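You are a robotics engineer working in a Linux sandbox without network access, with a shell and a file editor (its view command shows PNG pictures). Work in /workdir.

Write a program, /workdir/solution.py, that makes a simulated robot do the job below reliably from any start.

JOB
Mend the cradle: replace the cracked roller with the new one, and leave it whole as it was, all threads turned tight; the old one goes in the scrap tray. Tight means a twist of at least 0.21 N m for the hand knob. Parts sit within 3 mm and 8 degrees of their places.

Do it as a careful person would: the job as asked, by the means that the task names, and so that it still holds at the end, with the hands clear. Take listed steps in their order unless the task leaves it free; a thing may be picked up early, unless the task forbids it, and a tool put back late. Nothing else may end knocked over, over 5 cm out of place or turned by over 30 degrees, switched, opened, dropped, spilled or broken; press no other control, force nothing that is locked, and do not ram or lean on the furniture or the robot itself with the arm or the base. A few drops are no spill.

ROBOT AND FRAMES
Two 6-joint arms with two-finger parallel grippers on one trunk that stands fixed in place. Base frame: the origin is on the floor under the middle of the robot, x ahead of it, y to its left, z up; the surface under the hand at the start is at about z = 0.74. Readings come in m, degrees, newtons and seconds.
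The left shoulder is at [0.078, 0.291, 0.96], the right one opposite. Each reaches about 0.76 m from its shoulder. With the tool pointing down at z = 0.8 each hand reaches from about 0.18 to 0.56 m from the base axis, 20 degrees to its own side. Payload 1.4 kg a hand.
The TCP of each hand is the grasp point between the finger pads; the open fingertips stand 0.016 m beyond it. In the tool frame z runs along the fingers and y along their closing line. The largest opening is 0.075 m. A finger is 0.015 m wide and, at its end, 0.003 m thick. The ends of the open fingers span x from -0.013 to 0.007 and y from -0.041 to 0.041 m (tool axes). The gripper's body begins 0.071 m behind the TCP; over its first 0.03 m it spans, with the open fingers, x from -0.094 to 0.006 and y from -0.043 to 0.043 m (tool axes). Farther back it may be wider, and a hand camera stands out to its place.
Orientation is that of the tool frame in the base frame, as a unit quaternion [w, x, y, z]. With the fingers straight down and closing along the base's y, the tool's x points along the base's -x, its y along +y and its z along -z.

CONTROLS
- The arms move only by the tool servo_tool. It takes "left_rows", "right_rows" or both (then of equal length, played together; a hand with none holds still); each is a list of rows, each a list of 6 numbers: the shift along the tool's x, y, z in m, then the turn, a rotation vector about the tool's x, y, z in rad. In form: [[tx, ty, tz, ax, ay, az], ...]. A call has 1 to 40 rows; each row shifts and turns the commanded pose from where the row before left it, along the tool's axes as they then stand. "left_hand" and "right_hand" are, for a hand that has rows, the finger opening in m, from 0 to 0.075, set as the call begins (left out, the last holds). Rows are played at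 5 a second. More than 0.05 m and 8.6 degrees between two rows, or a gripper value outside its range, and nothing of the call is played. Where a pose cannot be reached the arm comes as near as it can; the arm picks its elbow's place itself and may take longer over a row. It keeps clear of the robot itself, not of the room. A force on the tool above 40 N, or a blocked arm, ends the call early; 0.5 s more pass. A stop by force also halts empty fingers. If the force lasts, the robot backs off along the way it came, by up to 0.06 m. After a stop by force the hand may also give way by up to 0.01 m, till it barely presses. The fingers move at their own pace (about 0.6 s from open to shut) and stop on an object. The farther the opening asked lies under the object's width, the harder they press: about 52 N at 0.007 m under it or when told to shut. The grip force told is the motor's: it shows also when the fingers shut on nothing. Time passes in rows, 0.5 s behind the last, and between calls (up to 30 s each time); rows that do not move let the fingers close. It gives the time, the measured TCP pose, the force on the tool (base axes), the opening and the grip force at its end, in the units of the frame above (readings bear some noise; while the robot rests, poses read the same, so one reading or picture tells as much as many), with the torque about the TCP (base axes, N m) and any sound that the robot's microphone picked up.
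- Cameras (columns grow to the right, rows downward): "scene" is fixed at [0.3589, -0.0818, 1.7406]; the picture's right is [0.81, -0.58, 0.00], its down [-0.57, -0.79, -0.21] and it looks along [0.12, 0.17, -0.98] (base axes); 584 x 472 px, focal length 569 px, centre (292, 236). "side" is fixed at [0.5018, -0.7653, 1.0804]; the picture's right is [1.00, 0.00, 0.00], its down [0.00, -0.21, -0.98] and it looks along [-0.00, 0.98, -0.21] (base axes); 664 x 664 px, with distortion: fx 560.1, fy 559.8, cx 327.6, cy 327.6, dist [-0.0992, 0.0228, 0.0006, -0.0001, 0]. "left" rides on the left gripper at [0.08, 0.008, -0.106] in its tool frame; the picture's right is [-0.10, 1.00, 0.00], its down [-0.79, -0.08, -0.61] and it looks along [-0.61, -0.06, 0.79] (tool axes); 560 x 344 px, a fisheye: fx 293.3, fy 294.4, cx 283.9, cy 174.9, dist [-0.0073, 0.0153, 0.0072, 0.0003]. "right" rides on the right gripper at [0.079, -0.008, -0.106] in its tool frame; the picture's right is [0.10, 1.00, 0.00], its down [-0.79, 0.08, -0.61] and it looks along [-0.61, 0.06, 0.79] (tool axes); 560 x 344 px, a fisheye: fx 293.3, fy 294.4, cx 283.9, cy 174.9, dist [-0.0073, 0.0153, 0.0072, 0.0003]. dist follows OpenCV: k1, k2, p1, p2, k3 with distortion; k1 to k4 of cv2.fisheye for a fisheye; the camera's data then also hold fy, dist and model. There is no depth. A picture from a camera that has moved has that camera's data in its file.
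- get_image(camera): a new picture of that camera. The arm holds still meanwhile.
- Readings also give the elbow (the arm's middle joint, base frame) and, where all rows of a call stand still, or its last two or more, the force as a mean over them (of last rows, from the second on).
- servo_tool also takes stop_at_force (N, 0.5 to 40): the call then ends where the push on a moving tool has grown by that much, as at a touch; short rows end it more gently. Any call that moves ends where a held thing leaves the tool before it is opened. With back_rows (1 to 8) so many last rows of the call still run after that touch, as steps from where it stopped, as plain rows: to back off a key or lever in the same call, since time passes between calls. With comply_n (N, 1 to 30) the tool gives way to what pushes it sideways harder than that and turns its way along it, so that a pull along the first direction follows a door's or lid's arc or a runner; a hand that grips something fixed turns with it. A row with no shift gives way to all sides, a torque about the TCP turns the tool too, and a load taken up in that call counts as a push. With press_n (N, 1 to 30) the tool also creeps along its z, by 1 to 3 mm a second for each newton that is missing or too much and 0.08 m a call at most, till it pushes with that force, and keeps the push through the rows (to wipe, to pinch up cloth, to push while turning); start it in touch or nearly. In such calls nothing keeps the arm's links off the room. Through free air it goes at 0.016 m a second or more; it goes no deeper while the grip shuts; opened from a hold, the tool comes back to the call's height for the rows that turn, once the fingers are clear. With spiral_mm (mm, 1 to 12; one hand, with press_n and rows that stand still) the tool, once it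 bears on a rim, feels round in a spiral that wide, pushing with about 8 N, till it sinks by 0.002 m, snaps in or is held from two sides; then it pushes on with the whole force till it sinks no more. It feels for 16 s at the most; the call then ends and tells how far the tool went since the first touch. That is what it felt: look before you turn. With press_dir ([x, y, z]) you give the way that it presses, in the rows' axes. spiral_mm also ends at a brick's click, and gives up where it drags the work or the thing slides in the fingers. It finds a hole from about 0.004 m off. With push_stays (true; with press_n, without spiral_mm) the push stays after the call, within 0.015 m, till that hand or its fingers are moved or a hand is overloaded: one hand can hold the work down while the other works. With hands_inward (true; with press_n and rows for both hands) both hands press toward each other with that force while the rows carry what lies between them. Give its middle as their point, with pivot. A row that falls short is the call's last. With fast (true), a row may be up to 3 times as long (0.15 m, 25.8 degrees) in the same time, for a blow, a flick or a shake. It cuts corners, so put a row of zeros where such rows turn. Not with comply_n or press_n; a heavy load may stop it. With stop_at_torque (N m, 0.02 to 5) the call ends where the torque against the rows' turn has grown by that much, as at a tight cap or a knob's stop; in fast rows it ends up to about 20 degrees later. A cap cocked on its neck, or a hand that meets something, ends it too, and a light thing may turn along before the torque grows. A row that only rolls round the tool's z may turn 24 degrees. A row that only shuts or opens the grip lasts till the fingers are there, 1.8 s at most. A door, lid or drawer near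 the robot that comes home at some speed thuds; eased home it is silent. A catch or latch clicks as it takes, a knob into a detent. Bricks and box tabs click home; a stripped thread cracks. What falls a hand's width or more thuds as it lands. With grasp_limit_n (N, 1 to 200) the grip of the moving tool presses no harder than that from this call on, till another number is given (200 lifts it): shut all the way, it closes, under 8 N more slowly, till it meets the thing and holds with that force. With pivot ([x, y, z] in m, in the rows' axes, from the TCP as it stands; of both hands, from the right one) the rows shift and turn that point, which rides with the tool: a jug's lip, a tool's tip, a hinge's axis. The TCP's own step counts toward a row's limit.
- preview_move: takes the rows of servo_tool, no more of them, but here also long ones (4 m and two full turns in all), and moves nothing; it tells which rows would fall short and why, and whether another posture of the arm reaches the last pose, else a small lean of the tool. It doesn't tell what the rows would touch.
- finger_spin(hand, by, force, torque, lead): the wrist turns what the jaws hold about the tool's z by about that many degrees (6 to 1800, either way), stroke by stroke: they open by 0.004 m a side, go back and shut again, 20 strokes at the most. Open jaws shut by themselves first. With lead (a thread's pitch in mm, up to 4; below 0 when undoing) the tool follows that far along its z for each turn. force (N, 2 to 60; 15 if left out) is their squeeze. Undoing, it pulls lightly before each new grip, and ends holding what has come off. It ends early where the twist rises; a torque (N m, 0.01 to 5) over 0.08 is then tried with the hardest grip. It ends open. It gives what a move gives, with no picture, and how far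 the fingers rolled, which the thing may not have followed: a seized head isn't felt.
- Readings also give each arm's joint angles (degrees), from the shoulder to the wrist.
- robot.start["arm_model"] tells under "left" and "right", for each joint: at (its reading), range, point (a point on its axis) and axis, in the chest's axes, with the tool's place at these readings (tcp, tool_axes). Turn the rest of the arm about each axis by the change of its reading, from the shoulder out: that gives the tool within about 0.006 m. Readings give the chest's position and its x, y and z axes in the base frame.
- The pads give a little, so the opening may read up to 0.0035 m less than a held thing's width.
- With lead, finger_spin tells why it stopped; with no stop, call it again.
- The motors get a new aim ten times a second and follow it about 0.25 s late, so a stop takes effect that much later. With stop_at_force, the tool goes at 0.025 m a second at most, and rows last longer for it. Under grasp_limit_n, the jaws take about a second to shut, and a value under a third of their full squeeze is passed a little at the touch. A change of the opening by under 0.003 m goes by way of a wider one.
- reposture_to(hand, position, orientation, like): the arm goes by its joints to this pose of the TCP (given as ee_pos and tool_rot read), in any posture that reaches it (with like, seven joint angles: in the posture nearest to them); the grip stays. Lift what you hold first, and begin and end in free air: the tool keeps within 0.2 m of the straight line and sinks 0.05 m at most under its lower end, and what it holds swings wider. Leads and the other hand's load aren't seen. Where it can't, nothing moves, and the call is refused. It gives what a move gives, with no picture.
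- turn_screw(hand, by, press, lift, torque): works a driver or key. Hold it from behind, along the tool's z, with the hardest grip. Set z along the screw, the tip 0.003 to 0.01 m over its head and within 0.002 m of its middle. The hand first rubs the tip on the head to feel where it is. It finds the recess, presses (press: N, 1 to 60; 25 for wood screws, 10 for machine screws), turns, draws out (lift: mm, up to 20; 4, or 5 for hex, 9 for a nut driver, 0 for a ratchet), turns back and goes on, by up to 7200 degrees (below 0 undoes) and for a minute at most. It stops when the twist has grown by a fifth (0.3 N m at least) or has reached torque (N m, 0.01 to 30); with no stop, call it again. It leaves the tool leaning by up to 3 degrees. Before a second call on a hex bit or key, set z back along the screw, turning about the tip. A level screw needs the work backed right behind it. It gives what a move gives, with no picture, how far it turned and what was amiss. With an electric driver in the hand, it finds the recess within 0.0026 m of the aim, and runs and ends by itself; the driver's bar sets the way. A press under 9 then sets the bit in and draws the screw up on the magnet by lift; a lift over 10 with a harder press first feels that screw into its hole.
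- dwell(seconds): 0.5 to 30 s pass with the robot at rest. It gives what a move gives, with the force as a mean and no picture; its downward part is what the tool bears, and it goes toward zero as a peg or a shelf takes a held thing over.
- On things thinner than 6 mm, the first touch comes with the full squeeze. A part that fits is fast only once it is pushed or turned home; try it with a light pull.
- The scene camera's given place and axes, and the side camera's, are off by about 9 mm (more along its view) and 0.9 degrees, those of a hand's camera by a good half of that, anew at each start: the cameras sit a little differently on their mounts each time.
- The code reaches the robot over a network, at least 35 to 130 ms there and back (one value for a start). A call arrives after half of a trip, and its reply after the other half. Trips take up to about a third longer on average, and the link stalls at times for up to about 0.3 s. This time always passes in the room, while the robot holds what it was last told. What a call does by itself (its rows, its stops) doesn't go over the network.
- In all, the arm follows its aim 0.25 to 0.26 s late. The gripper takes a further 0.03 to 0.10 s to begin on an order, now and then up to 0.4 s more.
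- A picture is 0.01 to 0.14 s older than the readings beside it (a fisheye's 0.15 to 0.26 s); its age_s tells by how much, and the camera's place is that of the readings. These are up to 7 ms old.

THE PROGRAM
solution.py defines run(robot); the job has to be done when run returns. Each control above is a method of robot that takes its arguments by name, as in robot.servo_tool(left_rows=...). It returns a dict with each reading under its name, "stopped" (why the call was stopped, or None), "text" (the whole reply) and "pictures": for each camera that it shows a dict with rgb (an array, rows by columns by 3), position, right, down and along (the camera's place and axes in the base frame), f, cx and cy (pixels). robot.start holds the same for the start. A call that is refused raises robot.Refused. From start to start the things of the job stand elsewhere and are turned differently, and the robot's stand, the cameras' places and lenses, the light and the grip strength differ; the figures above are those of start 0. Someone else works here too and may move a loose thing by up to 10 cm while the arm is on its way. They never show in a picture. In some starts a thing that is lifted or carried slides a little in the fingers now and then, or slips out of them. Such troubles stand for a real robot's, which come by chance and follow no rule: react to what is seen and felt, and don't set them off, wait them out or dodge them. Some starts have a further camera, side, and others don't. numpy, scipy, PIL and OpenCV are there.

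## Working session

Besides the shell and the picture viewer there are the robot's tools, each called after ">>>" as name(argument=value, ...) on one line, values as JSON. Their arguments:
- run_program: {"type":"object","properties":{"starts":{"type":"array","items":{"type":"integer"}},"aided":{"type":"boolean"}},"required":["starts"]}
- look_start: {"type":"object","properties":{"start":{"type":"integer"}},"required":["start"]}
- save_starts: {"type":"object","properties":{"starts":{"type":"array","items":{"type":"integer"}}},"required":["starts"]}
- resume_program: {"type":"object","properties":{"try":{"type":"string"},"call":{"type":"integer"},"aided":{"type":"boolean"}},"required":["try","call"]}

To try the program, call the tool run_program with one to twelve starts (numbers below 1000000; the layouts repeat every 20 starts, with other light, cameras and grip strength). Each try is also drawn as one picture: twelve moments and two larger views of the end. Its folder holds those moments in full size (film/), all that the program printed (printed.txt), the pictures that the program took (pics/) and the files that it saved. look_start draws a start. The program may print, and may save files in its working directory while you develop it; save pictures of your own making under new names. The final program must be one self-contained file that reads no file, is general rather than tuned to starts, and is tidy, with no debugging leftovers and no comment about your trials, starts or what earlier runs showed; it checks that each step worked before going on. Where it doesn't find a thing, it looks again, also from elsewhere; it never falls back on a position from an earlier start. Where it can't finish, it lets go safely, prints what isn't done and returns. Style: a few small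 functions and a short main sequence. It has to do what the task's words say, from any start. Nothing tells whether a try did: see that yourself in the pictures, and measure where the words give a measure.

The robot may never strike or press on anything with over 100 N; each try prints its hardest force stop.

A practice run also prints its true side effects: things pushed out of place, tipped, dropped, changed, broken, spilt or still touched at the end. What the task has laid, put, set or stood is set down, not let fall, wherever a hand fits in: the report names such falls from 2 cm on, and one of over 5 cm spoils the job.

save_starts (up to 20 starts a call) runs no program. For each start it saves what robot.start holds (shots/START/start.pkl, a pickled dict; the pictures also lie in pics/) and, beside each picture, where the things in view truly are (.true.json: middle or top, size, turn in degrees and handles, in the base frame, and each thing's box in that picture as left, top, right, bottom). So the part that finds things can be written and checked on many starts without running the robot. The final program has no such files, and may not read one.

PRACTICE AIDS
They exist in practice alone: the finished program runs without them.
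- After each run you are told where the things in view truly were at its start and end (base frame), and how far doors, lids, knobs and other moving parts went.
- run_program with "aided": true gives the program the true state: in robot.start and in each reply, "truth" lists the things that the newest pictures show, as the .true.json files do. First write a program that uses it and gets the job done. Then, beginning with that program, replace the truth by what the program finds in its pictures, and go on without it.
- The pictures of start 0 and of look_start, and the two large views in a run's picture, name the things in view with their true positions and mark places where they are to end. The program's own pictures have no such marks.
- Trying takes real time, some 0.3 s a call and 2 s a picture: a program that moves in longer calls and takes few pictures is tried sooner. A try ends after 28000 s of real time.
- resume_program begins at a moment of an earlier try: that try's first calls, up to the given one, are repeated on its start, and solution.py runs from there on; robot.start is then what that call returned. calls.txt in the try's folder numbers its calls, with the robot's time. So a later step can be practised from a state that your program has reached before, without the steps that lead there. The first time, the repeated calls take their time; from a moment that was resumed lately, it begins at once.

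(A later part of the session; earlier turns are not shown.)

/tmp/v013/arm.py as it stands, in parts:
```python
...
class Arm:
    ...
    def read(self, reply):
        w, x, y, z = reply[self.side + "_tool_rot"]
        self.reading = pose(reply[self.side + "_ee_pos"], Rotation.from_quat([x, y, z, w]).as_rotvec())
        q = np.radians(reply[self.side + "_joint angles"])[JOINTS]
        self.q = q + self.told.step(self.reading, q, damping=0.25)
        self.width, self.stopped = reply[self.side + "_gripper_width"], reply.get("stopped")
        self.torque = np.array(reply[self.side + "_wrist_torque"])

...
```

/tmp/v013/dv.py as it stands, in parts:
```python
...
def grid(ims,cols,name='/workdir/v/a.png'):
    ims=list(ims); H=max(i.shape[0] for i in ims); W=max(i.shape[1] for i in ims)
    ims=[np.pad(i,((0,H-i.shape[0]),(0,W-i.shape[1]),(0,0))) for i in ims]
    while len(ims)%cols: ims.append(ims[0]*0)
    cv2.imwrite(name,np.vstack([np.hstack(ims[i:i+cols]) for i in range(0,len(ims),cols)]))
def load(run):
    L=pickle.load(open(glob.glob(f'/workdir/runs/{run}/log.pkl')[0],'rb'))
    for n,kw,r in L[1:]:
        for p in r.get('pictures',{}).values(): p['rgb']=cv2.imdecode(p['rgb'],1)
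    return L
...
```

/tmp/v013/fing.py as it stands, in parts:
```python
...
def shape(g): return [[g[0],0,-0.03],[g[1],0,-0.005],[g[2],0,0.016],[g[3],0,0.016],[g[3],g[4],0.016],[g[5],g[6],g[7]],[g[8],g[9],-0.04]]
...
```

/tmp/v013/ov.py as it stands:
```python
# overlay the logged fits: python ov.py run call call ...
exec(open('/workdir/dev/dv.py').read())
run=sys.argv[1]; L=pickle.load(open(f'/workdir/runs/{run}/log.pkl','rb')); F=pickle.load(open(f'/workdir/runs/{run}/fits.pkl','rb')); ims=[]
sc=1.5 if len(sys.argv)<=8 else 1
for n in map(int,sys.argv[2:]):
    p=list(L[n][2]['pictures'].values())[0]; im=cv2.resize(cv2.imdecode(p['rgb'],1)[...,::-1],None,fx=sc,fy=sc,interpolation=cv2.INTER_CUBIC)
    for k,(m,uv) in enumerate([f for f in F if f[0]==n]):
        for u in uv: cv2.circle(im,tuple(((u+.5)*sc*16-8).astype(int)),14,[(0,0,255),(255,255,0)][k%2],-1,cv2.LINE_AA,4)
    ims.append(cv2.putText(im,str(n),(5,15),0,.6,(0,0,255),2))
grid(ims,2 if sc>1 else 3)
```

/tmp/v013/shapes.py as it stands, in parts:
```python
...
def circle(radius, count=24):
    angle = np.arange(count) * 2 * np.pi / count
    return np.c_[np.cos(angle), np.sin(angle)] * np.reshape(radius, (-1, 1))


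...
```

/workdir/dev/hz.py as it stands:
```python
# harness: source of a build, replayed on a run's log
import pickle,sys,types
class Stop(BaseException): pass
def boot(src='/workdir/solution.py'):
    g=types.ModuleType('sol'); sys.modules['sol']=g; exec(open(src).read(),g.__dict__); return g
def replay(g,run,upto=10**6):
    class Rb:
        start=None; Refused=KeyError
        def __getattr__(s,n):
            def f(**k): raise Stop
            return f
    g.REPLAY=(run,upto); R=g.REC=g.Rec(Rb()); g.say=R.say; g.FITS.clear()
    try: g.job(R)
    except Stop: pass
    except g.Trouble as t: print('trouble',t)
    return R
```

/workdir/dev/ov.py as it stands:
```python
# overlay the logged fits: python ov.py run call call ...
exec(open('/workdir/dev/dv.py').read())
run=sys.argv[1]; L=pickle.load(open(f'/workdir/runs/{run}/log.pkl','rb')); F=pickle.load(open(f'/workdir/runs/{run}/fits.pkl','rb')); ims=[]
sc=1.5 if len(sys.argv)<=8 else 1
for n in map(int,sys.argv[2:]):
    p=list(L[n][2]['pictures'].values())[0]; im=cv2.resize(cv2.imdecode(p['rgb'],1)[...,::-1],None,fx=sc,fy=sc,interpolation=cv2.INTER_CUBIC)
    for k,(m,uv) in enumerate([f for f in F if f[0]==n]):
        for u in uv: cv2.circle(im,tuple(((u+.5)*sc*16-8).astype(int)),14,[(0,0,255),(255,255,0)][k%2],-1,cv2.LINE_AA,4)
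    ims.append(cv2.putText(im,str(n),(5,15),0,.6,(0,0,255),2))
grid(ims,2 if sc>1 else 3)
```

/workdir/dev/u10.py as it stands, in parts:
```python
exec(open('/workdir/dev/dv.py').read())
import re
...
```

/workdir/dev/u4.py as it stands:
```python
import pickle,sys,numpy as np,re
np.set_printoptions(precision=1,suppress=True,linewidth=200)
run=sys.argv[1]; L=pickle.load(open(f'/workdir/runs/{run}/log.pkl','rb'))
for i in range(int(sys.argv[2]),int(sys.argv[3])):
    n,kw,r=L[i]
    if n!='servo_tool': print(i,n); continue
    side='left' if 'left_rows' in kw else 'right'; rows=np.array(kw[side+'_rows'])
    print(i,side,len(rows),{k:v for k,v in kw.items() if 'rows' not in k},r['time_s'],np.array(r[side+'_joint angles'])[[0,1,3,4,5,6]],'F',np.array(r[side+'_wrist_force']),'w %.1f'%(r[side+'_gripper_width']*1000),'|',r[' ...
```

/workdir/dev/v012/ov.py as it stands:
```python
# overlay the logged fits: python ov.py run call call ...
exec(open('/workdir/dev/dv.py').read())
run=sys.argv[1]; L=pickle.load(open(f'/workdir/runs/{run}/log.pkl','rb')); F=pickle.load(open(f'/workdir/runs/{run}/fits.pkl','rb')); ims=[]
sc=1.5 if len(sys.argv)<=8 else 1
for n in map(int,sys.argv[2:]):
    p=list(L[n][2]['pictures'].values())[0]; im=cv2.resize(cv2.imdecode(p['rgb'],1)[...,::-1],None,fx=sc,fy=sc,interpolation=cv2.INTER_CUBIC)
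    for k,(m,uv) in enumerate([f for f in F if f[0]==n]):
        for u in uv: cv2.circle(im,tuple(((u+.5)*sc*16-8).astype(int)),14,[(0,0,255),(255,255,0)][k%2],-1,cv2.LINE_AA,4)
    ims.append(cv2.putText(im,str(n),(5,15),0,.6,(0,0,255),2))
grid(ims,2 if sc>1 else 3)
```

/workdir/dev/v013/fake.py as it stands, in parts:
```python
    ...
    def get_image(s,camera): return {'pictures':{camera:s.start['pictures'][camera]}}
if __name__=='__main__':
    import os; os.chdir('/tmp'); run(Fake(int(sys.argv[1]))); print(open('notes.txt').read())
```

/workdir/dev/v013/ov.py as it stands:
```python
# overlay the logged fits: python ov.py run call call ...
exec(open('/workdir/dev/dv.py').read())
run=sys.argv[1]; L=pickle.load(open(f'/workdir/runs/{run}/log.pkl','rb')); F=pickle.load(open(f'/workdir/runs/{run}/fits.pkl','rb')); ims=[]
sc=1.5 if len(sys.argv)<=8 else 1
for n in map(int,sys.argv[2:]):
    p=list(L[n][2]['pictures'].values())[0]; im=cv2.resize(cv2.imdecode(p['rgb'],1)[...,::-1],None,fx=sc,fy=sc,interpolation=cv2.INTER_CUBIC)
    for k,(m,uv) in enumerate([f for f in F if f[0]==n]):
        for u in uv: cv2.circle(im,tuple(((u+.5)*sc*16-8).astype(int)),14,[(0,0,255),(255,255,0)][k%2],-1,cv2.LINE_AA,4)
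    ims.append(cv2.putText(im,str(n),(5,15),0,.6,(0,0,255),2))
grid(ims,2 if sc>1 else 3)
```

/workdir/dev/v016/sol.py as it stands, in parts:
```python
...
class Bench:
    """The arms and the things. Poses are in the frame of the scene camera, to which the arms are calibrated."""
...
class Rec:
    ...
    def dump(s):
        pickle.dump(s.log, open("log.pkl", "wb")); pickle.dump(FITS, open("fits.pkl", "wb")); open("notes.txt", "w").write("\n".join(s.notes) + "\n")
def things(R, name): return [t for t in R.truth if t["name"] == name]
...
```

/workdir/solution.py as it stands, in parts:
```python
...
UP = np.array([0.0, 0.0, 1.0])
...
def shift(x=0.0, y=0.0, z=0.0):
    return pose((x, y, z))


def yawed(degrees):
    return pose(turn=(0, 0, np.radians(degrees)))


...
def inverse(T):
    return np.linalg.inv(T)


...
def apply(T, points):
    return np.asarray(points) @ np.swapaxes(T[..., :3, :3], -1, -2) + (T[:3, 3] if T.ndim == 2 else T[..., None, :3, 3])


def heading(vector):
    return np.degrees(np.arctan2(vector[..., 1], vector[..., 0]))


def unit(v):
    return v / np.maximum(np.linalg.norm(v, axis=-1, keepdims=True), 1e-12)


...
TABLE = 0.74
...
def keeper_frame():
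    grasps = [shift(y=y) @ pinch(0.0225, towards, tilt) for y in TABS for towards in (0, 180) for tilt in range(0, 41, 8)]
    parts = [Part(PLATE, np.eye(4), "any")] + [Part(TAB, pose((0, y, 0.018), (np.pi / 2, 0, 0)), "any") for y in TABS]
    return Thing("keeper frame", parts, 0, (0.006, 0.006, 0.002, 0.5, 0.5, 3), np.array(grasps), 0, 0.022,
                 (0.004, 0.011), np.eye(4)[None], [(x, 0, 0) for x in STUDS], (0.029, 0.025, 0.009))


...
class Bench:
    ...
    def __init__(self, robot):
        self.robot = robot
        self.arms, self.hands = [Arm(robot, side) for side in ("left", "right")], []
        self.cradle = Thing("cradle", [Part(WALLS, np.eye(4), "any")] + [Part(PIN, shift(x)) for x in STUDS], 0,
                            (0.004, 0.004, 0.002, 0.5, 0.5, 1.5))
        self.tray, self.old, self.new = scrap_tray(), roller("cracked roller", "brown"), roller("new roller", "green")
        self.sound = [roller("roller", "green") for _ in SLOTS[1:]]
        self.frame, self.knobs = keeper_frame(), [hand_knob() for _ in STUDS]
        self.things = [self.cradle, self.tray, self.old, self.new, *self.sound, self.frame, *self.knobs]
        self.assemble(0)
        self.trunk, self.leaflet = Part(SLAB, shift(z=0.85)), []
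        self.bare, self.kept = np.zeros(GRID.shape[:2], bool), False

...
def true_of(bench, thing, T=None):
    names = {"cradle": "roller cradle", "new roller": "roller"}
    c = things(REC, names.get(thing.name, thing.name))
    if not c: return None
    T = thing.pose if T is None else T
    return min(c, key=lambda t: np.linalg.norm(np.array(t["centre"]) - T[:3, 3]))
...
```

```bash
cd /workdir/runs; for s in 0 1 3 7 8 9 11 12 13 14 17; do grep -E "take .*roller|width|  hand .*roller|left the tool|take " 016_start$s/notes.txt | grep -v TROUBLE | awk -v s=$s '/take .*roller/{printf "\n%s %s ", s, $0; n=0; on=1; next} /take /{on=0} on&&/width/{printf " W%s",$4} on&&/hand/&&n++<1{printf " %s",$0} on&&/left the tool/{printf " LOST"; on=0}' | sed -E 's/\| truth-me[^W]*//; s/\[[0-9]+ [0-9]+s\] *//g; s/take //; s/hand [a-z]+ roller//; s/roller//; s/ +/ /g'; done | cut -c1-150; cd ../dev; python ov.py 016_start11 375 378;  cp ../v/a.png ../v/b.png; python ov.py 016_start3 45 72; python -c "
import cv2,numpy as np
cv2.imwrite('/workdir/v/a.png',cv2.resize(np.vstack([cv2.imread('/workdir/v/b.png'),cv2.imread('/workdir/v/a.png')]),None,fx=.7,fy=.7,interpolation=cv2.INTER_AREA))"
```

```text
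0 new right [ 5.32 18.36 5.91] tool z [ 0.72 0.46 -0.53] W0.0294 STOP stopped in row 9 (right hand): the held thing left the tool; the commanded pose 
1 cracked left [-0. 11. 6.] tool z [-0. 0. -1.] W0.0361 0.48 71 [-0.42 0.03 -1.01 -0.03 1.11 0.29]
1 new right [-1.25 16.29 4.66] tool z [ 0.46 -0.15 -0.88] W0.0348 0.92 89 [-2.02 0.11 -2.11 -0.7 0.34 -0.33]
3 new right [-5.32 31.36 5.91] tool z [ 0.75 0.41 -0.53] W0.034 STOP stopped in row 5 (right hand): the held thing left the tool; the commanded pose i
3 new right [-5.32 18.36 5.91] tool z [ 0.79 0.32 -0.53] W0.0357 0.80 39 [-3. 0.09 3.08 0.07 -0.76 0.06]
3 cracked left [ -0. -11. 6.] tool z [-0. 0. -1.] W0.0357 0.63 70 [ 0.51 0.1 -1.71 -0.09 0.09 0.09]
3 new left [-0. 3.04 5.47] tool z [ 0.13 0.22 -0.97] W0.0306 0.95 57 [ 0.26 0.08 0.21 0.16 -0.08 0.21]
7 cracked right [-0. 3.04 5.47] tool z [ 0.25 0.04 -0.97] W0.0306 0.55 58 [ 1.05 -0.06 -1.19 -0.14 0.82 -0.18]
7 new right [1.42 3.04 5.28] tool z [ 0.3 -0.19 -0.93] 
7 new right [1.42 3.04 5.28] tool z [ 0.35 -0.08 -0.93] W0.0301 0.93 57 [ 0.01 -0.02 1.69 -0.15 0.11 -0.15]
8 cracked left [-0. -1. 6.] tool z [ 0. 0.01 -1. ] W0.0311 0.75 56 [-0.34 -0.06 0.11 0.05 1.14 0.26]
8 new right [-1.25 16.29 4.66] tool z [ 0.46 0.14 -0.88] W0.0342 0.81 80 [-1.73 -0.04 -4.87 -1.22 0.69 -0.67]
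11 cracked right [-0. 4.29 4.83] tool z [ 0.08 0.42 -0.91] W0.0306 STOP stopped in row 9 (right hand): the held thing left the tool; the commanded pos
12 new right [-6.43 18.36 4.67] tool z [ 0.91 -0. -0.42] W0.0332 0.95 40 [ 2.35 0.1 2.01 -0.07 0.44 0.02]
12 cracked left [-0. -3.04 5.47] tool z [-0.04 -0.25 -0.97] W0.0306 0.68 56 [-1.06 0. -1.81 0.16 0.47 0.15]
12 new right [-0. 31.36 2.95] tool z [ 0.62 0.35 -0.71] W0.0391 0.85 35 [2.07 0.09 0.09 0.17 0.08 0.06]
12 new right [-0. 4.29 4.83] tool z [-0.02 0.42 -0.91] W0.0303 0.95 55 [-0.96 0.14 -1.1 -0.06 -0.13 0.03]
14 cracked right [-0. 1. 6.] tool z [-0. -0. -1.] W0.0317 0.71 51 [ 0.05 0.03 -1.19 -0.03 0.85 0. ]
14 new right [-0. 3.04 5.47] tool z [ 0.09 -0.24 -0.97] W0.031 1.00 55 [-0.54 0.02 -2.99 -0. 0. 0.01]
17 cracked left [ 1.57 -25.26 5.85] tool z [ 0.1 -0.28 -0.95] W0.0401 0.66 47 [-0.28 -0. -0.73 -0.24 0.35 0.38]
17 new right [1.42 3.04 5.28] tool z [ 0.36 -0.03 -0.93] W0.0303 0.93 57 [0.9 0.3 1.98 0.63 0.53 0.81]
```

View /workdir/v/a.png

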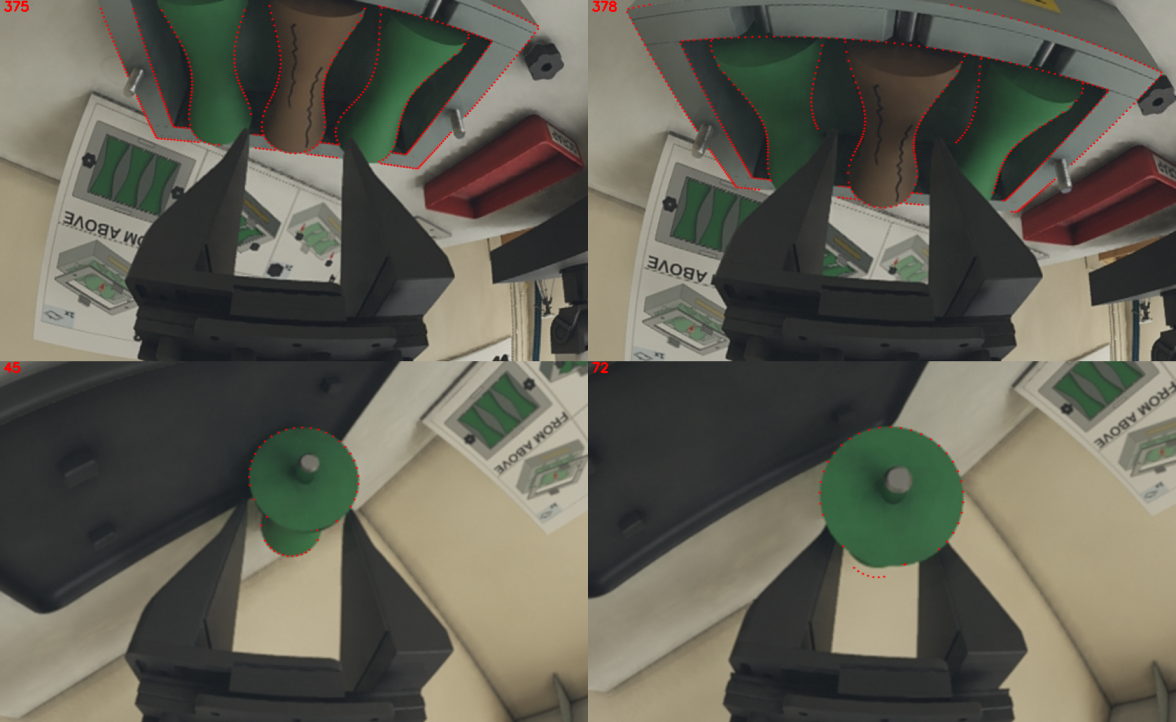

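```bash
cd /workdir/runs; f(){ grep -v -E "land|travel| cal |find" 016_start$1/notes.txt | awk -F'[][ ]' -v a=$2 -v b=$3 '($2>=a && $2<=b)' | sed -E 's/\| truth-me.*//; s/ +/ /g; s/ [0-9]+s\]/]/' | cut -c1-${4:-140}; echo; }; f 8 570 600 250;  f 3 655 692; f 14 540 569 | grep -v -E "look|hand k"
```

```text
[571] sink [ 4.31 3.21 3.82 -0.02 0.29]
[572] hand hand knob 0.84 49 [-0.26 0.06 0.52 0.01 -0.43 -0.08]
[572] look cradle 0.86 221 [ 1.48 -0.59 0.23 0.24 -0.15 -0.2 ]
[572] down [10.78 9.88] true [-3.4 2.5 13. ] yaw 85 tilt 0
[573] spiral None ["left joints allow a turn about the tool's z of: [40.0, -50.0]", 'the left tool went since the first touch: [-0.0031, 0.001, -0.0001]']
[575] hand hand knob 0.84 51 [ 0.21 -0.02 -0.35 -0.17 0.17 0.09]
[575] look cradle 0.86 236 [-2.27 0.31 0.33 -0.16 -0. 0.03]
[575] down [11.82 9.96] true [-0.4 3.3 13. ] yaw 87 tilt 3
[577] hand hand knob 0.78 50 [ 0.01 -0.08 0. 0.27 -0.12 -0.01]
[577] look cradle 0.88 207 [-0.82 1.01 1.52 0.09 0.08 0.01]
[579] hand hand knob 0.79 48 [-0.06 0.11 0.35 0.01 -0.39 -0.04]
[579] look cradle 0.90 220 [ 2.79 -0.71 -1.47 -0.19 -0.06 0.04]
[585] above [-0.99 0.2 23.27 -0.28 0.12 -0.11] true [ 2.7 4.2 26. ] yaw 85 tilt 4
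[589] sink [8.85 1.7 2.33 0.49]
[590] hand hand knob 0.84 51 [ 0.16 -0.01 -0.46 -0.13 0.43 0.09]
[590] look cradle 0.88 223 [ 1.51 -0.64 0.17 0.24 -0.07 -0.01]
[590] down [10.5 10.18] true [-0.4 3.3 13. ] yaw 85 tilt 2
[591] stroke 60 now -30 lag 1.5 twist 0.04 0.0289 true [-6.1 -4.2 13. ] yaw 26 tilt 1 
[592] stroke 60 now -90 lag 0.2 twist 0.05 0.0289 true [-8.9 -7.3 10. ] yaw -35 tilt 2 
[598] STOP stopped in row 5 (left hand): the held thing left the tool; the commanded pose is now the measured one
[599] TROUBLE the left arm stopped in row 5 (left hand): the held thing left the tool; the commanded pose is now the measured one
[599] STEP screw_on

[656] STEP screw_on
[656] plan turn the hand knob 4.8
[656] strokes left 35 -60.0 0.0
[656] plan reach the hand knob 1.4
[656] take hand knob left [ 2.7 -4.68 19.48] tool z [ 0.5 -0.29 -0.82] 
[658] look hand knob 1.00 67 [-2.9 3.82 -1.58 0. 0. 0. ]
[660] look hand knob 1.00 67 [ 0.5 -0.92 -0.92 -0. -0. 0. ]
[662] width 0.0308 
[663] risen [-2.51 0.64 -7.09 0.01 1.19 0.22]
[665] hand hand knob 0.85 55 [-0.35 0.13 0.77 -0.42 -0.1 0.01]
[665] lifted 
[666] arrived [-7.82 -7.3 -0.64 0.21 0.51 -0.94]
[667] hand hand knob 0.85 54 [ 0.31 -0.34 0.54 -0.02 -1.22 0.16]
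[667] look cradle 1.00 119 [ 2.37 0.51 4.98 -0.21 -0.53 0.46]
[669] hand hand knob 0.90 51 [-0.39 0.18 0.51 -0.13 0.07 0.05]
[669] look cradle 1.00 119 [0.32 0.02 0.38 0.03 0.17 0.01]
[671] hand hand knob 0.89 53 [-0.69 0.12 0.42 0.04 0.84 -0.02]
[671] look cradle 0.99 122 [-0. -0.29 -0.15 0.02 -0.03 0.1 ]
[677] above [ 0.03 -3.1 20.55 -0.22 -0.41 0.02] true [-1.3 4.4 21. ] yaw 2 tilt 0
[680] sink [7.19 1.24 0.2 ]
[681] hand hand knob 0.85 48 [ 0.5 0.05 -0.14 -0.19 -1.79 0.09]
[681] look cradle 0.98 127 [ 0.24 -0.08 -1.01 0. -0.07 -0. ]
[681] down [12.72 13.19] true [-3.3 4.2 13. ] yaw 2 tilt 0
[682] spiral None ["left joints allow a turn about the tool's z of: [150.0, -90.0]", 'the left tool went since the first touch: [0.0039, -0.
[684] hand hand knob 0.92 48 [ 0.36 0.15 0.36 -0.17 -1.15 0.04]
[684] look cradle 0.97 128 [-1.14 0.06 1.26 0.02 0.09 -0.01]
[684] down [8.58 9.87] true [-10.6 6.3 10. ] yaw 4 tilt 6
[685] stroke 60 now -60 lag 2.2 twist 0.09 0.0307 true [-7. 1.7 13. ] yaw -56 tilt 1 
[690] TROUBLE the fingers are not on the hand knob
[690] STEP screw_on

[542] sink [5.39 3.5 1.62 0.7 ]
[543] down [6.47 6.78] true [0.2 0.7 7. ] yaw 72 tilt 0
[544] stroke 60 now 10 lag 1.7 twist 0.08 0.03 true [0.2 0.7 7. ] yaw 14 tilt 0 
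[545] stroke 60 now -50 lag 1.3 twist 0.06 0.03 true [0.2 0.7 7. ] yaw -46 tilt 0 
[546] stroke 60 now -110 lag 2.1 twist 0.08 0.0299 true [0.2 0.7 7. ] yaw 76 tilt 0 
[551] stroke 60 now 10 lag 1.6 twist 0.03 0.0308 true [0.2 0.7 7. ] yaw 43 tilt 0 
[552] stroke 60 now -50 lag 1.3 twist 0.04 0.0308 true [0.2 0.7 7. ] yaw -17 tilt 0 
[553] stroke 60 now -110 lag 1.9 twist 0.06 0.0308 true [0.2 0.7 6. ] yaw -77 tilt 0 
[559] stroke 60 now 10 lag 1.6 twist 0.09 0.0295 true [0.2 0.7 6. ] yaw -58 tilt 0 
[560] stroke 60 now -50 lag 1.7 twist 0.08 0.0294 true [0.2 0.7 6. ] yaw 62 tilt 0 
[561] stroke 60 now -110 lag 2.1 twist 0.09 0.0293 true [0.2 0.7 6. ] yaw 1 tilt 0 
[568] STEP screw_on
```

```bash
cd /workdir/dev; cat > ovs.py <<'E'
# python ovs.py scale cols run:call run:call ...
exec(open('/workdir/dev/dv.py').read())
sc=float(sys.argv[1]); ims=[]; C={}
for a in sys.argv[3:]:
    run,n=a.split(':'); n=int(n); run=run.replace('/','_start')
    if run not in C: C={run:(pickle.load(open(f'/workdir/runs/{run}/log.pkl','rb')),pickle.load(open(f'/workdir/runs/{run}/fits.pkl','rb')))}
    L,F=C[run]
    while not L[n][2].get('pictures'): n-=1
    p=list(L[n][2]['pictures'].values())[0]; im=cv2.imdecode(p['rgb'],1)[...,::-1]; k0=344/im.shape[0]; s=sc*k0; im=cv2.resize(im,None,fx=s,fy=s,interpolation=cv2.INTER_CUBIC)
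    for k,(m,uv) in enumerate([f for f in F if f[0]==n]):
        for u in uv: cv2.circle(im,tuple(((u+.5)*s*16-8).astype(int)),12,[(0,0,255),(255,255,0)][k%2],-1,cv2.LINE_AA,4)
    W,H=int(560*sc),int(344*sc); o=np.zeros((H,W,3),np.uint8); o[:min(H,im.shape[0]),:min(W,im.shape[1])]=im[:H,:W]
    ims.append(cv2.putText(o,f'{run[9:]}:{n}',(5,15),0,.6,(0,0,255),2))
grid(ims,int(sys.argv[2]))
E
python ovs.py 1.25 2 016/8:579 016/8:590 016/3:671 016/3:681 016/14:537 016/12:700
```

```text
(no output)
```

View /workdir/v/a.png

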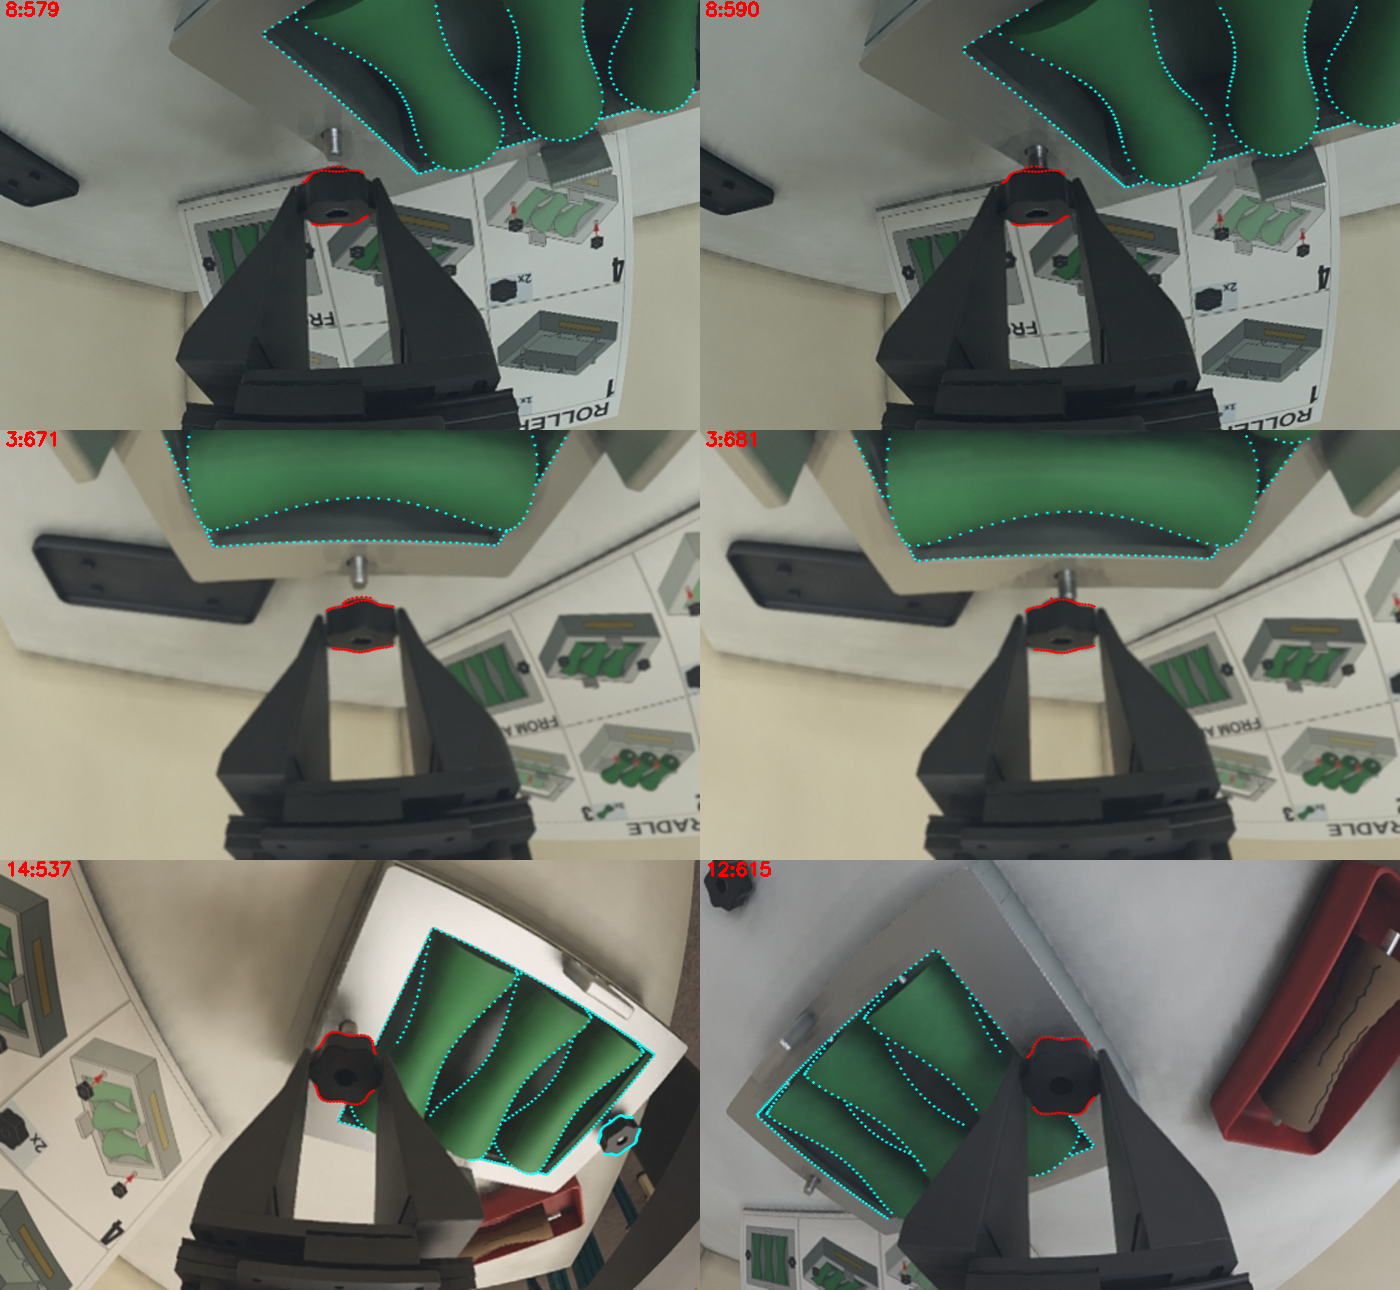

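```bash
cd /workdir/dev; cat > coll.py <<'E'
# collect looks with a held thing over the cradle: python coll.py src out run...
from hz import *
import numpy as np, copy
g=boot(sys.argv[1]); lk=g.Bench.look; D=[]
def spy(b,arm,thing=None,span=15):
    held=b.held(arm); n=g.REC.n+1
    if held and thing is b.cradle:
        e=dict(run=run,n=n,name=held[0].name,side=arm.side,pose=arm.pose,mount=arm.mount,width=arm.width,at=held[0].at,cradle=b.cradle.at,span=span,q=arm.posture,
          seats={b.things.index(t):s for t,s in b.seats.items()},state=[(t.at,'c' if t.holder is b.cradle else 'a' if t.holder is arm else None) for t in b.things],index=b.things.index(held[0]))
        try: lk(b,arm,thing,span)
        finally:
            e.update(truth=g.REC.truth,shot=g.REC.log[n][2]['pictures'][arm.side],at2=held[0].at,cradle2=b.cradle.at); D.append(e)
    else: lk(b,arm,thing,span)
g.Bench.look=spy
for run in sys.argv[3:]:
    try: replay(g,run)
    except Exception as e: print(run,repr(e))
pickle.dump(D,open(sys.argv[2],'wb')); print(len(D))
E
time (python coll.py v016/sol.py /tmp/c1.pkl 016_start1 016_start3 016_start7 016_start17 & python coll.py v016/sol.py /tmp/c2.pkl 016_start8 016_start12 016_start14; wait)
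```

```text
016_start8 AssertionError('replay differs at 592: servo_tool reposture_to')
83
trouble the fingers are not on the hand knob
016_start7 AssertionError('replay differs at 288: get_image servo_tool')
016_start17 AssertionError('replay differs at 279: servo_tool get_image')
67
real	3m22.342s
user	6m23.487s
sys	0m1.953s
```

```bash
cd /workdir/runs; f(){ grep -v -E "land|travel| cal " 016_start$1/notes.txt | awk -F'[][ ]' -v a=$2 -v b=$3 '($2>=a && $2<=b)' | sed -E 's/\| truth-me.*//; s/ +/ /g; s/ [0-9]+s\]/]/' | cut -c1-${4:-140}; echo; }; grep -h "tight" 016_*/notes.txt | sed -E 's/ +/ /g' | cut -c1-150; grep -h -A3 spiral 016_*/notes.txt | grep -E "spiral|down" | sed -E 's/.*first touch: //; s/ +/ /g; s/.* down/   down/' | cut -c1-90 | paste - - | head -20; f 14 562 568; grep " land" 016_start14/notes.txt | awk -F'[][ ]' '($2>=562 && $2<=568)'; cd ../dev; python u4.py 016_start14 562 569 0 | cut -c1-120
```

```text
[491 1062s] tight 2190 [0.07 0.09 0.08 0.08 0.05 0.02 0.03 0.12 0.33 0.38 0.37 0.51] 0.06 true [0.3 0.4 0. ] yaw 29 tilt 0
[754 1630s] tight 2232.0 [0.05 0.1 0.11 0.06 0.09 0.04 0.07 0.09 0.1 0.11 0.16 0.44] 0.09 true [-0.3 -0.4 0. ] yaw 69 tilt 0
[753 1508s] tight 2666 [0.08 0.03 0.1 0.08 0.06 0.07 0.18 0.17 0.26 0.26 0.38 0.42] 0.06 true [ 0.3 -0. 0. ] yaw 5 tilt 0
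[987 1950s] tight 2186.0 [0.09 0.11 0.11 0.09 0.12 0.1 0.05 0.08 0.13 0.32 0.39 0.47] 0.08 true [-0.3 0. 0. ] yaw 4 tilt 0
[517 1001s] tight 2204.0 [0.05 0.09 0.08 0.05 0.06 0.08 0.1 0.04 0.09 0.31 0.35 0.41] 0.06 true [ 0.6 -0.1 0. ] yaw 10 tilt 0
[699 1344s] tight 2118 [0.05 0.05 0.07 0.08 0.01 0.03 0.08 0.06 0.26 0.33 0.39 0.47] 0.06 true [0.2 0.7 0. ] yaw 49 tilt 0
[488 1044s] tight 2276 [0.08 0.05 0.05 0.07 0.08 0.07 0.07 0.03 0.1 0.32 0.35 0.42] 0.06 true [-0.5 0.3 0. ] yaw 20 tilt 0
[675 1422s] tight 2190.0 [0.05 0.1 0.07 0.05 0.08 0.07 0.05 0.07 0.3 0.37 0.4 0.48] 0.07 true [-0.3 0.8 0. ] yaw -19 tilt 0
[653 1307s] tight 2190 [0.1 0.07 0.08 0.04 0.11 0.06 0.05 0.06 0.19 0.26 0.33 0.42] 0.08 true [-0.2 -0.6 0. ] yaw -76 tilt 0
 tighten(bench, knob, strokes)
 File "solution.py", line 1321, in tighten
[421 837s] tight 2198 [0.07 0.09 0.07 0.08 0.08 0.08 0.18 0.21 0.29 0.31 0.39 0.47] 0.07 true [0.3 0. 0. ] yaw -43 tilt 0
[567 1157s] tight 2180 [0.02 0.11 0.06 0.08 0.06 0.07 0.2 0.21 0.31 0.4 0.41 0.49] 0.08 true [-0.3 -0. 0. ] yaw -38 tilt 0
[521 1091s] tight 2268 [ 0.06 0.05 0.04 0.04 0.04 -0.01 0.04 0.06 0.06 0.05 0.15 0.4 ] 0.06 true [-0.5 -0.3 0. ] yaw -66 tilt 0
 tighten(bench, knob, strokes)
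 File "solution.py", line 1320, in tighten
[-0.001, 0.0006, -0.0048]']	   down [0.81 2.86] true [ 0.4 -0.9 -0.5] yaw 0 tilt 16
[-0.001, 0.0007, 0.0]']	   down [13.13 11.93] true [-2.9 0.8 13. ] yaw -64 tilt 4
[-0.0002, 0.0001, -0.0001]']	   down [13.13 11.82] true [-2.9 0.8 15. ] yaw -62 tilt 4
[-0.0003, -0.0001, -0.0002]']	   down [12.8 11.48] true [-2.7 3. 13. ] yaw -62 tilt 4
[-0.0005, 0.0003, -0.0001]']	   down [12.34 10.94] true [-2.9 0.8 13. ] yaw -62 tilt 4
[-0.0004, -0.0002, -0.0006]']	   down [12.09 10.6 ] true [ 0.4 3.2 13. ] yaw -61 tilt 3
[-0.0003, 0.0003, -0.0015]']	   down [33.83 11.99] true [ 0.1 -7.1 21.5] yaw 38 tilt 102
[-0.0022, 0.0012, 0.001]']	   down [-16.63 41.45] true [ 9.9 7.6 10.5] yaw -70 tilt 99
[0.0003, -0.0007, -0.0045]']	   down [33.72 11.65] true [ -0.9 -13.3 22.5] yaw 35 tilt 104
[-0.0015, -0.0022, -0.0082]', 'stopped in row 3 (right hand): it sank and bears again, or 	   down [9.74 3.12] true [-0.8 -1.1 4.5] yaw 15 tilt 102
[-0.0016, -0.0033, -0.0096]', 'stopped in row 3 (right hand): it sank and bears again, or 	   down [6.41 0.98] true [0. 0. 2.5] yaw 12 tilt 102
[0.0023, 0.0001, -0.0055]', 'stopped in row 3 (left hand): it sank and bears again, or is 	   down [7.51 7.41] true [ 0.3 -0. 7. ] yaw 87 tilt 0
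[0.0001, -0.0001, -0.0005]']	   down [7.13 7.12] true [-0.3 0. 7. ] yaw 28 tilt 0
[0.0017, -0.0017, -0.0202]', 'stopped in row 3 (left hand): it sank and bears again, or is	   down [-6.13 1.38] true [ 0.6 -0.8 0. ] yaw 0 tilt 0
[0.0006, 0.0004, -0.0001]']	   down [12.76 12.65] true [-1.6 0.5 13. ] yaw 4 tilt 1
[-0.0035, 0.0006, -0.0121]', 'stopped in row 3 (left hand): it sank and bears again, or is	   down [0.07 2.13] true [-0.1 1. -0.5] yaw 0 tilt 33
[-0.0033, -0.0002, -0.0107]', 'stopped in row 3 (left hand): it sank and bears again, or i	   down [ 1.94 18.95] true [-0.4 3. 11. ] yaw 1 tilt 5
[0.0039, -0.0017, -0.0045]']	   down [8.58 9.87] true [-10.6 6.3 10. ] yaw 4 tilt 6
[-0.0023, 0.003, -0.0181]', 'stopped in row 3 (right hand): it sank and bears again, or is	   down [-0.51 -0.37] true [1.3 1.8 0. ] yaw 0 tilt 0
[-0.0001, 0.0002, 0.0]']	   down [13.07 12.28] true [-0.9 2.1 13. ] yaw -14 tilt 4
[568] TROUBLE the fingers are not on the hand knob
[568] STEP screw_on

[564 1094s]       land [-14.15  -4.15  12.39  -1.25   2.9   -0.62] q3 105
[565 1096s]       land [-13.68  -3.49  11.49  -1.5    2.86  -0.73] q3 105
[566 1098s]       land [-13.56  -3.49  11.09  -1.59   2.86  -0.27] q3 105
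562 right 2 {'right_hand': 0.05} 1089.0 [-13.1  24.1 110.6  38.4  91.1  99.2] F [ 1.7 -1.3 -0.2] w 50.5 | 
563 right 12 {'fast': True} 1092.0 [  0.1  26.6 104.3  46.2  90.5 -63. ] F [ 0.1 -1.8  5.1] w 50.0 | 
564 right 8 {} 1094.2 [  0.4  27.  104.7  45.6  91.2 -66.3] F [-4.1  0.1 11. ] w 50.0 | 
565 right 7 {} 1096.3 [  0.6  27.2 104.7  45.4  91.4 -66. ] F [-5.5  0.6 13.1] w 49.5 | 
566 right 7 {} 1098.3 [  0.7  27.2 104.8  45.3  91.5 -66.4] F [-6.  -0.3 15.9] w 49.5 | 
567 right 2 {'right_hand': 0} 1099.7 [  0.8  27.4 104.6  43.5  92.4 -66.2] F [-2.2  0.1 15.7] w 0.0 | 
568 right 10 {} 1102.3 [ -5.2  33.6  94.7  48.3  89.2 -14.4] F [-5.  -0.3 14.6] w 0.0 | 
```

```bash
cd /workdir/dev; cat > ev.py <<'E'
from hz import *
import numpy as np,cv2
g=boot('/workdir/solution.py'); globals().update({k:v for k,v in g.__dict__.items() if not k.startswith('__')})
D=sum((pickle.load(open(f,'rb')) for f in ('/tmp/c1.pkl','/tmp/c2.pkl')),[])
def true_rel(e):
    c=[t for t in e['truth'] if t['name']=='roller cradle']; T=e['pose']@e['at2']
    k=[t for t in e['truth'] if t['name']=={'new roller':'roller'}.get(e['name'],e['name'])]
    if not c or not k: return None
    c=c[0]; t=min(k,key=lambda t:np.linalg.norm(np.array(t['centre'])-T[:3,3]))
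    yaw=c['yaw']+180*round((heading(e['cradle2'][:,0])-c['yaw'])/180)
    p=apply(inverse(shift(*c['centre'][:2],TABLE)@yawed(yaw)),t['centre'])-[0,0,{'hand knob':.008,'keeper frame':.015}.get(e['name'],0)]
    return p if np.linalg.norm(p-(inverse(e['cradle2'])@T)[:3,3])<.02 else None
def in_cam(e,at,cradle):
    p=true_rel(e); est=(inverse(cradle)@e['pose']@at)[:3,3]; cam=inverse(cradle)@e['pose']@inverse(e['mount'])
    ray=unit(est-cam[:3,3]); side=unit(np.cross(ray,UP)); fw=np.cross(UP,side); d=(est-p)*1000
    return np.array([d@fw,d@side,d[2]]),np.degrees(np.arccos(-ray[2]))
def report(res,names=('hand knob',)):
    from itertools import groupby
    allr=[]
    for key,es in groupby([(e,r) for e,r in zip(D,res) if r is not None and e['name'] in names and true_rel(e) is not None],key=lambda x:(x[0]['run'],x[0]['index'])):
        es=list(es); R=np.array([in_cam(e,*r)[0] for e,r in es]); allr.append(R.mean(0))
        print(key[0][4:],es[0][0]['name'][-5:],es[0][0]['n'],len(es),'view %.0f'%in_cam(es[0][0],*es[0][1])[1],'mean fw/side/z',R.mean(0).round(1),'sd',R.std(0).round(1))
    print('rms of means',np.sqrt((np.array(allr)**2).mean(0)).round(2))
if __name__=='__main__':
    for n in ('hand knob','keeper frame','new roller'): report([(e['at2'],e['cradle2']) for e in D],(n,))
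E
python ev.py
```

```text
start1  knob 379 4 view 32 mean fw/side/z [ 1.7 -0.7  0.2] sd [0.2 0.2 0.1]
start1  knob 505 25 view 63 mean fw/side/z [ 4.   0.4 -1.9] sd [2.7 0.5 1.6]
start3  knob 541 4 view 34 mean fw/side/z [ 0.1 -0.6  0.3] sd [0.1 0.3 0.6]
start3  knob 667 5 view 64 mean fw/side/z [-0.2 -1.5 -0.2] sd [1.2 0.2 0.4]
start8  knob 405 4 view 32 mean fw/side/z [ 0.4 -1.3  1.1] sd [0.4 0.2 0.1]
start8  knob 536 12 view 64 mean fw/side/z [ 3.7 -1.2 -2.6] sd [1.3 1.3 1.3]
start12  knob 598 5 view 33 mean fw/side/z [0.6 0.7 1.2] sd [0.5 0.2 1. ]
start12  knob 767 5 view 65 mean fw/side/z [ 3.2  0.  -0.9] sd [0.6 0.5 0.5]
start14  knob 303 4 view 34 mean fw/side/z [ 0.7 -1.4 -0.4] sd [0.2 0.2 0.2]
start14  knob 533 4 view 34 mean fw/side/z [ 0.1 -0.4 -0.2] sd [0.4 0.3 0.2]
rms of means [2.1  0.95 1.2 ]
start1 frame 350 4 view 39 mean fw/side/z [-1.1 -0.6  0.4] sd [0.3 0.5 0.5]
start3 frame 497 8 view 44 mean fw/side/z [-0.9 -0.3 -0. ] sd [0.5 0.7 0.5]
start7 frame 276 3 view 41 mean fw/side/z [ 0.3  0.2 -0.5] sd [0.3 0.5 0.5]
start8 frame 374 4 view 37 mean fw/side/z [-1.2 -0.8  0.1] sd [0.5 0.8 0.2]
start12 frame 567 4 view 45 mean fw/side/z [ 0.7 -0.5 -0. ] sd [0.4 0.2 0.4]
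start14 frame 273 4 view 41 mean fw/side/z [-0.9 -0.6 -0.1] sd [0.4 0.3 0.4]
rms of means [0.9  0.52 0.28]
start1 oller 287 5 view 63 mean fw/side/z [-2.1 -0.2  1.3] sd [2.8 0.2 0.6]
start3 oller 451 5 view 50 mean fw/side/z [-0.9  0.4  1.7] sd [0.2 0.2 0.2]
start7 oller 248 4 view 50 mean fw/side/z [-0.3  0.2  1.4] sd [0.1 0.3 0.3]
start8 oller 320 8 view 63 mean fw/side/z [-1.2 -0.5  0.9] sd [0.7 0.4 0.8]
start12 oller 412 25 view 79 mean fw/side/z [-1.7  0.6  0.2] sd [1.5 0.6 2. ]
start14 oller 243 4 view 53 mean fw/side/z [-1.  -0.9  1.4] sd [0.4 0.3 0.4]
rms of means [1.33 0.54 1.25]
```

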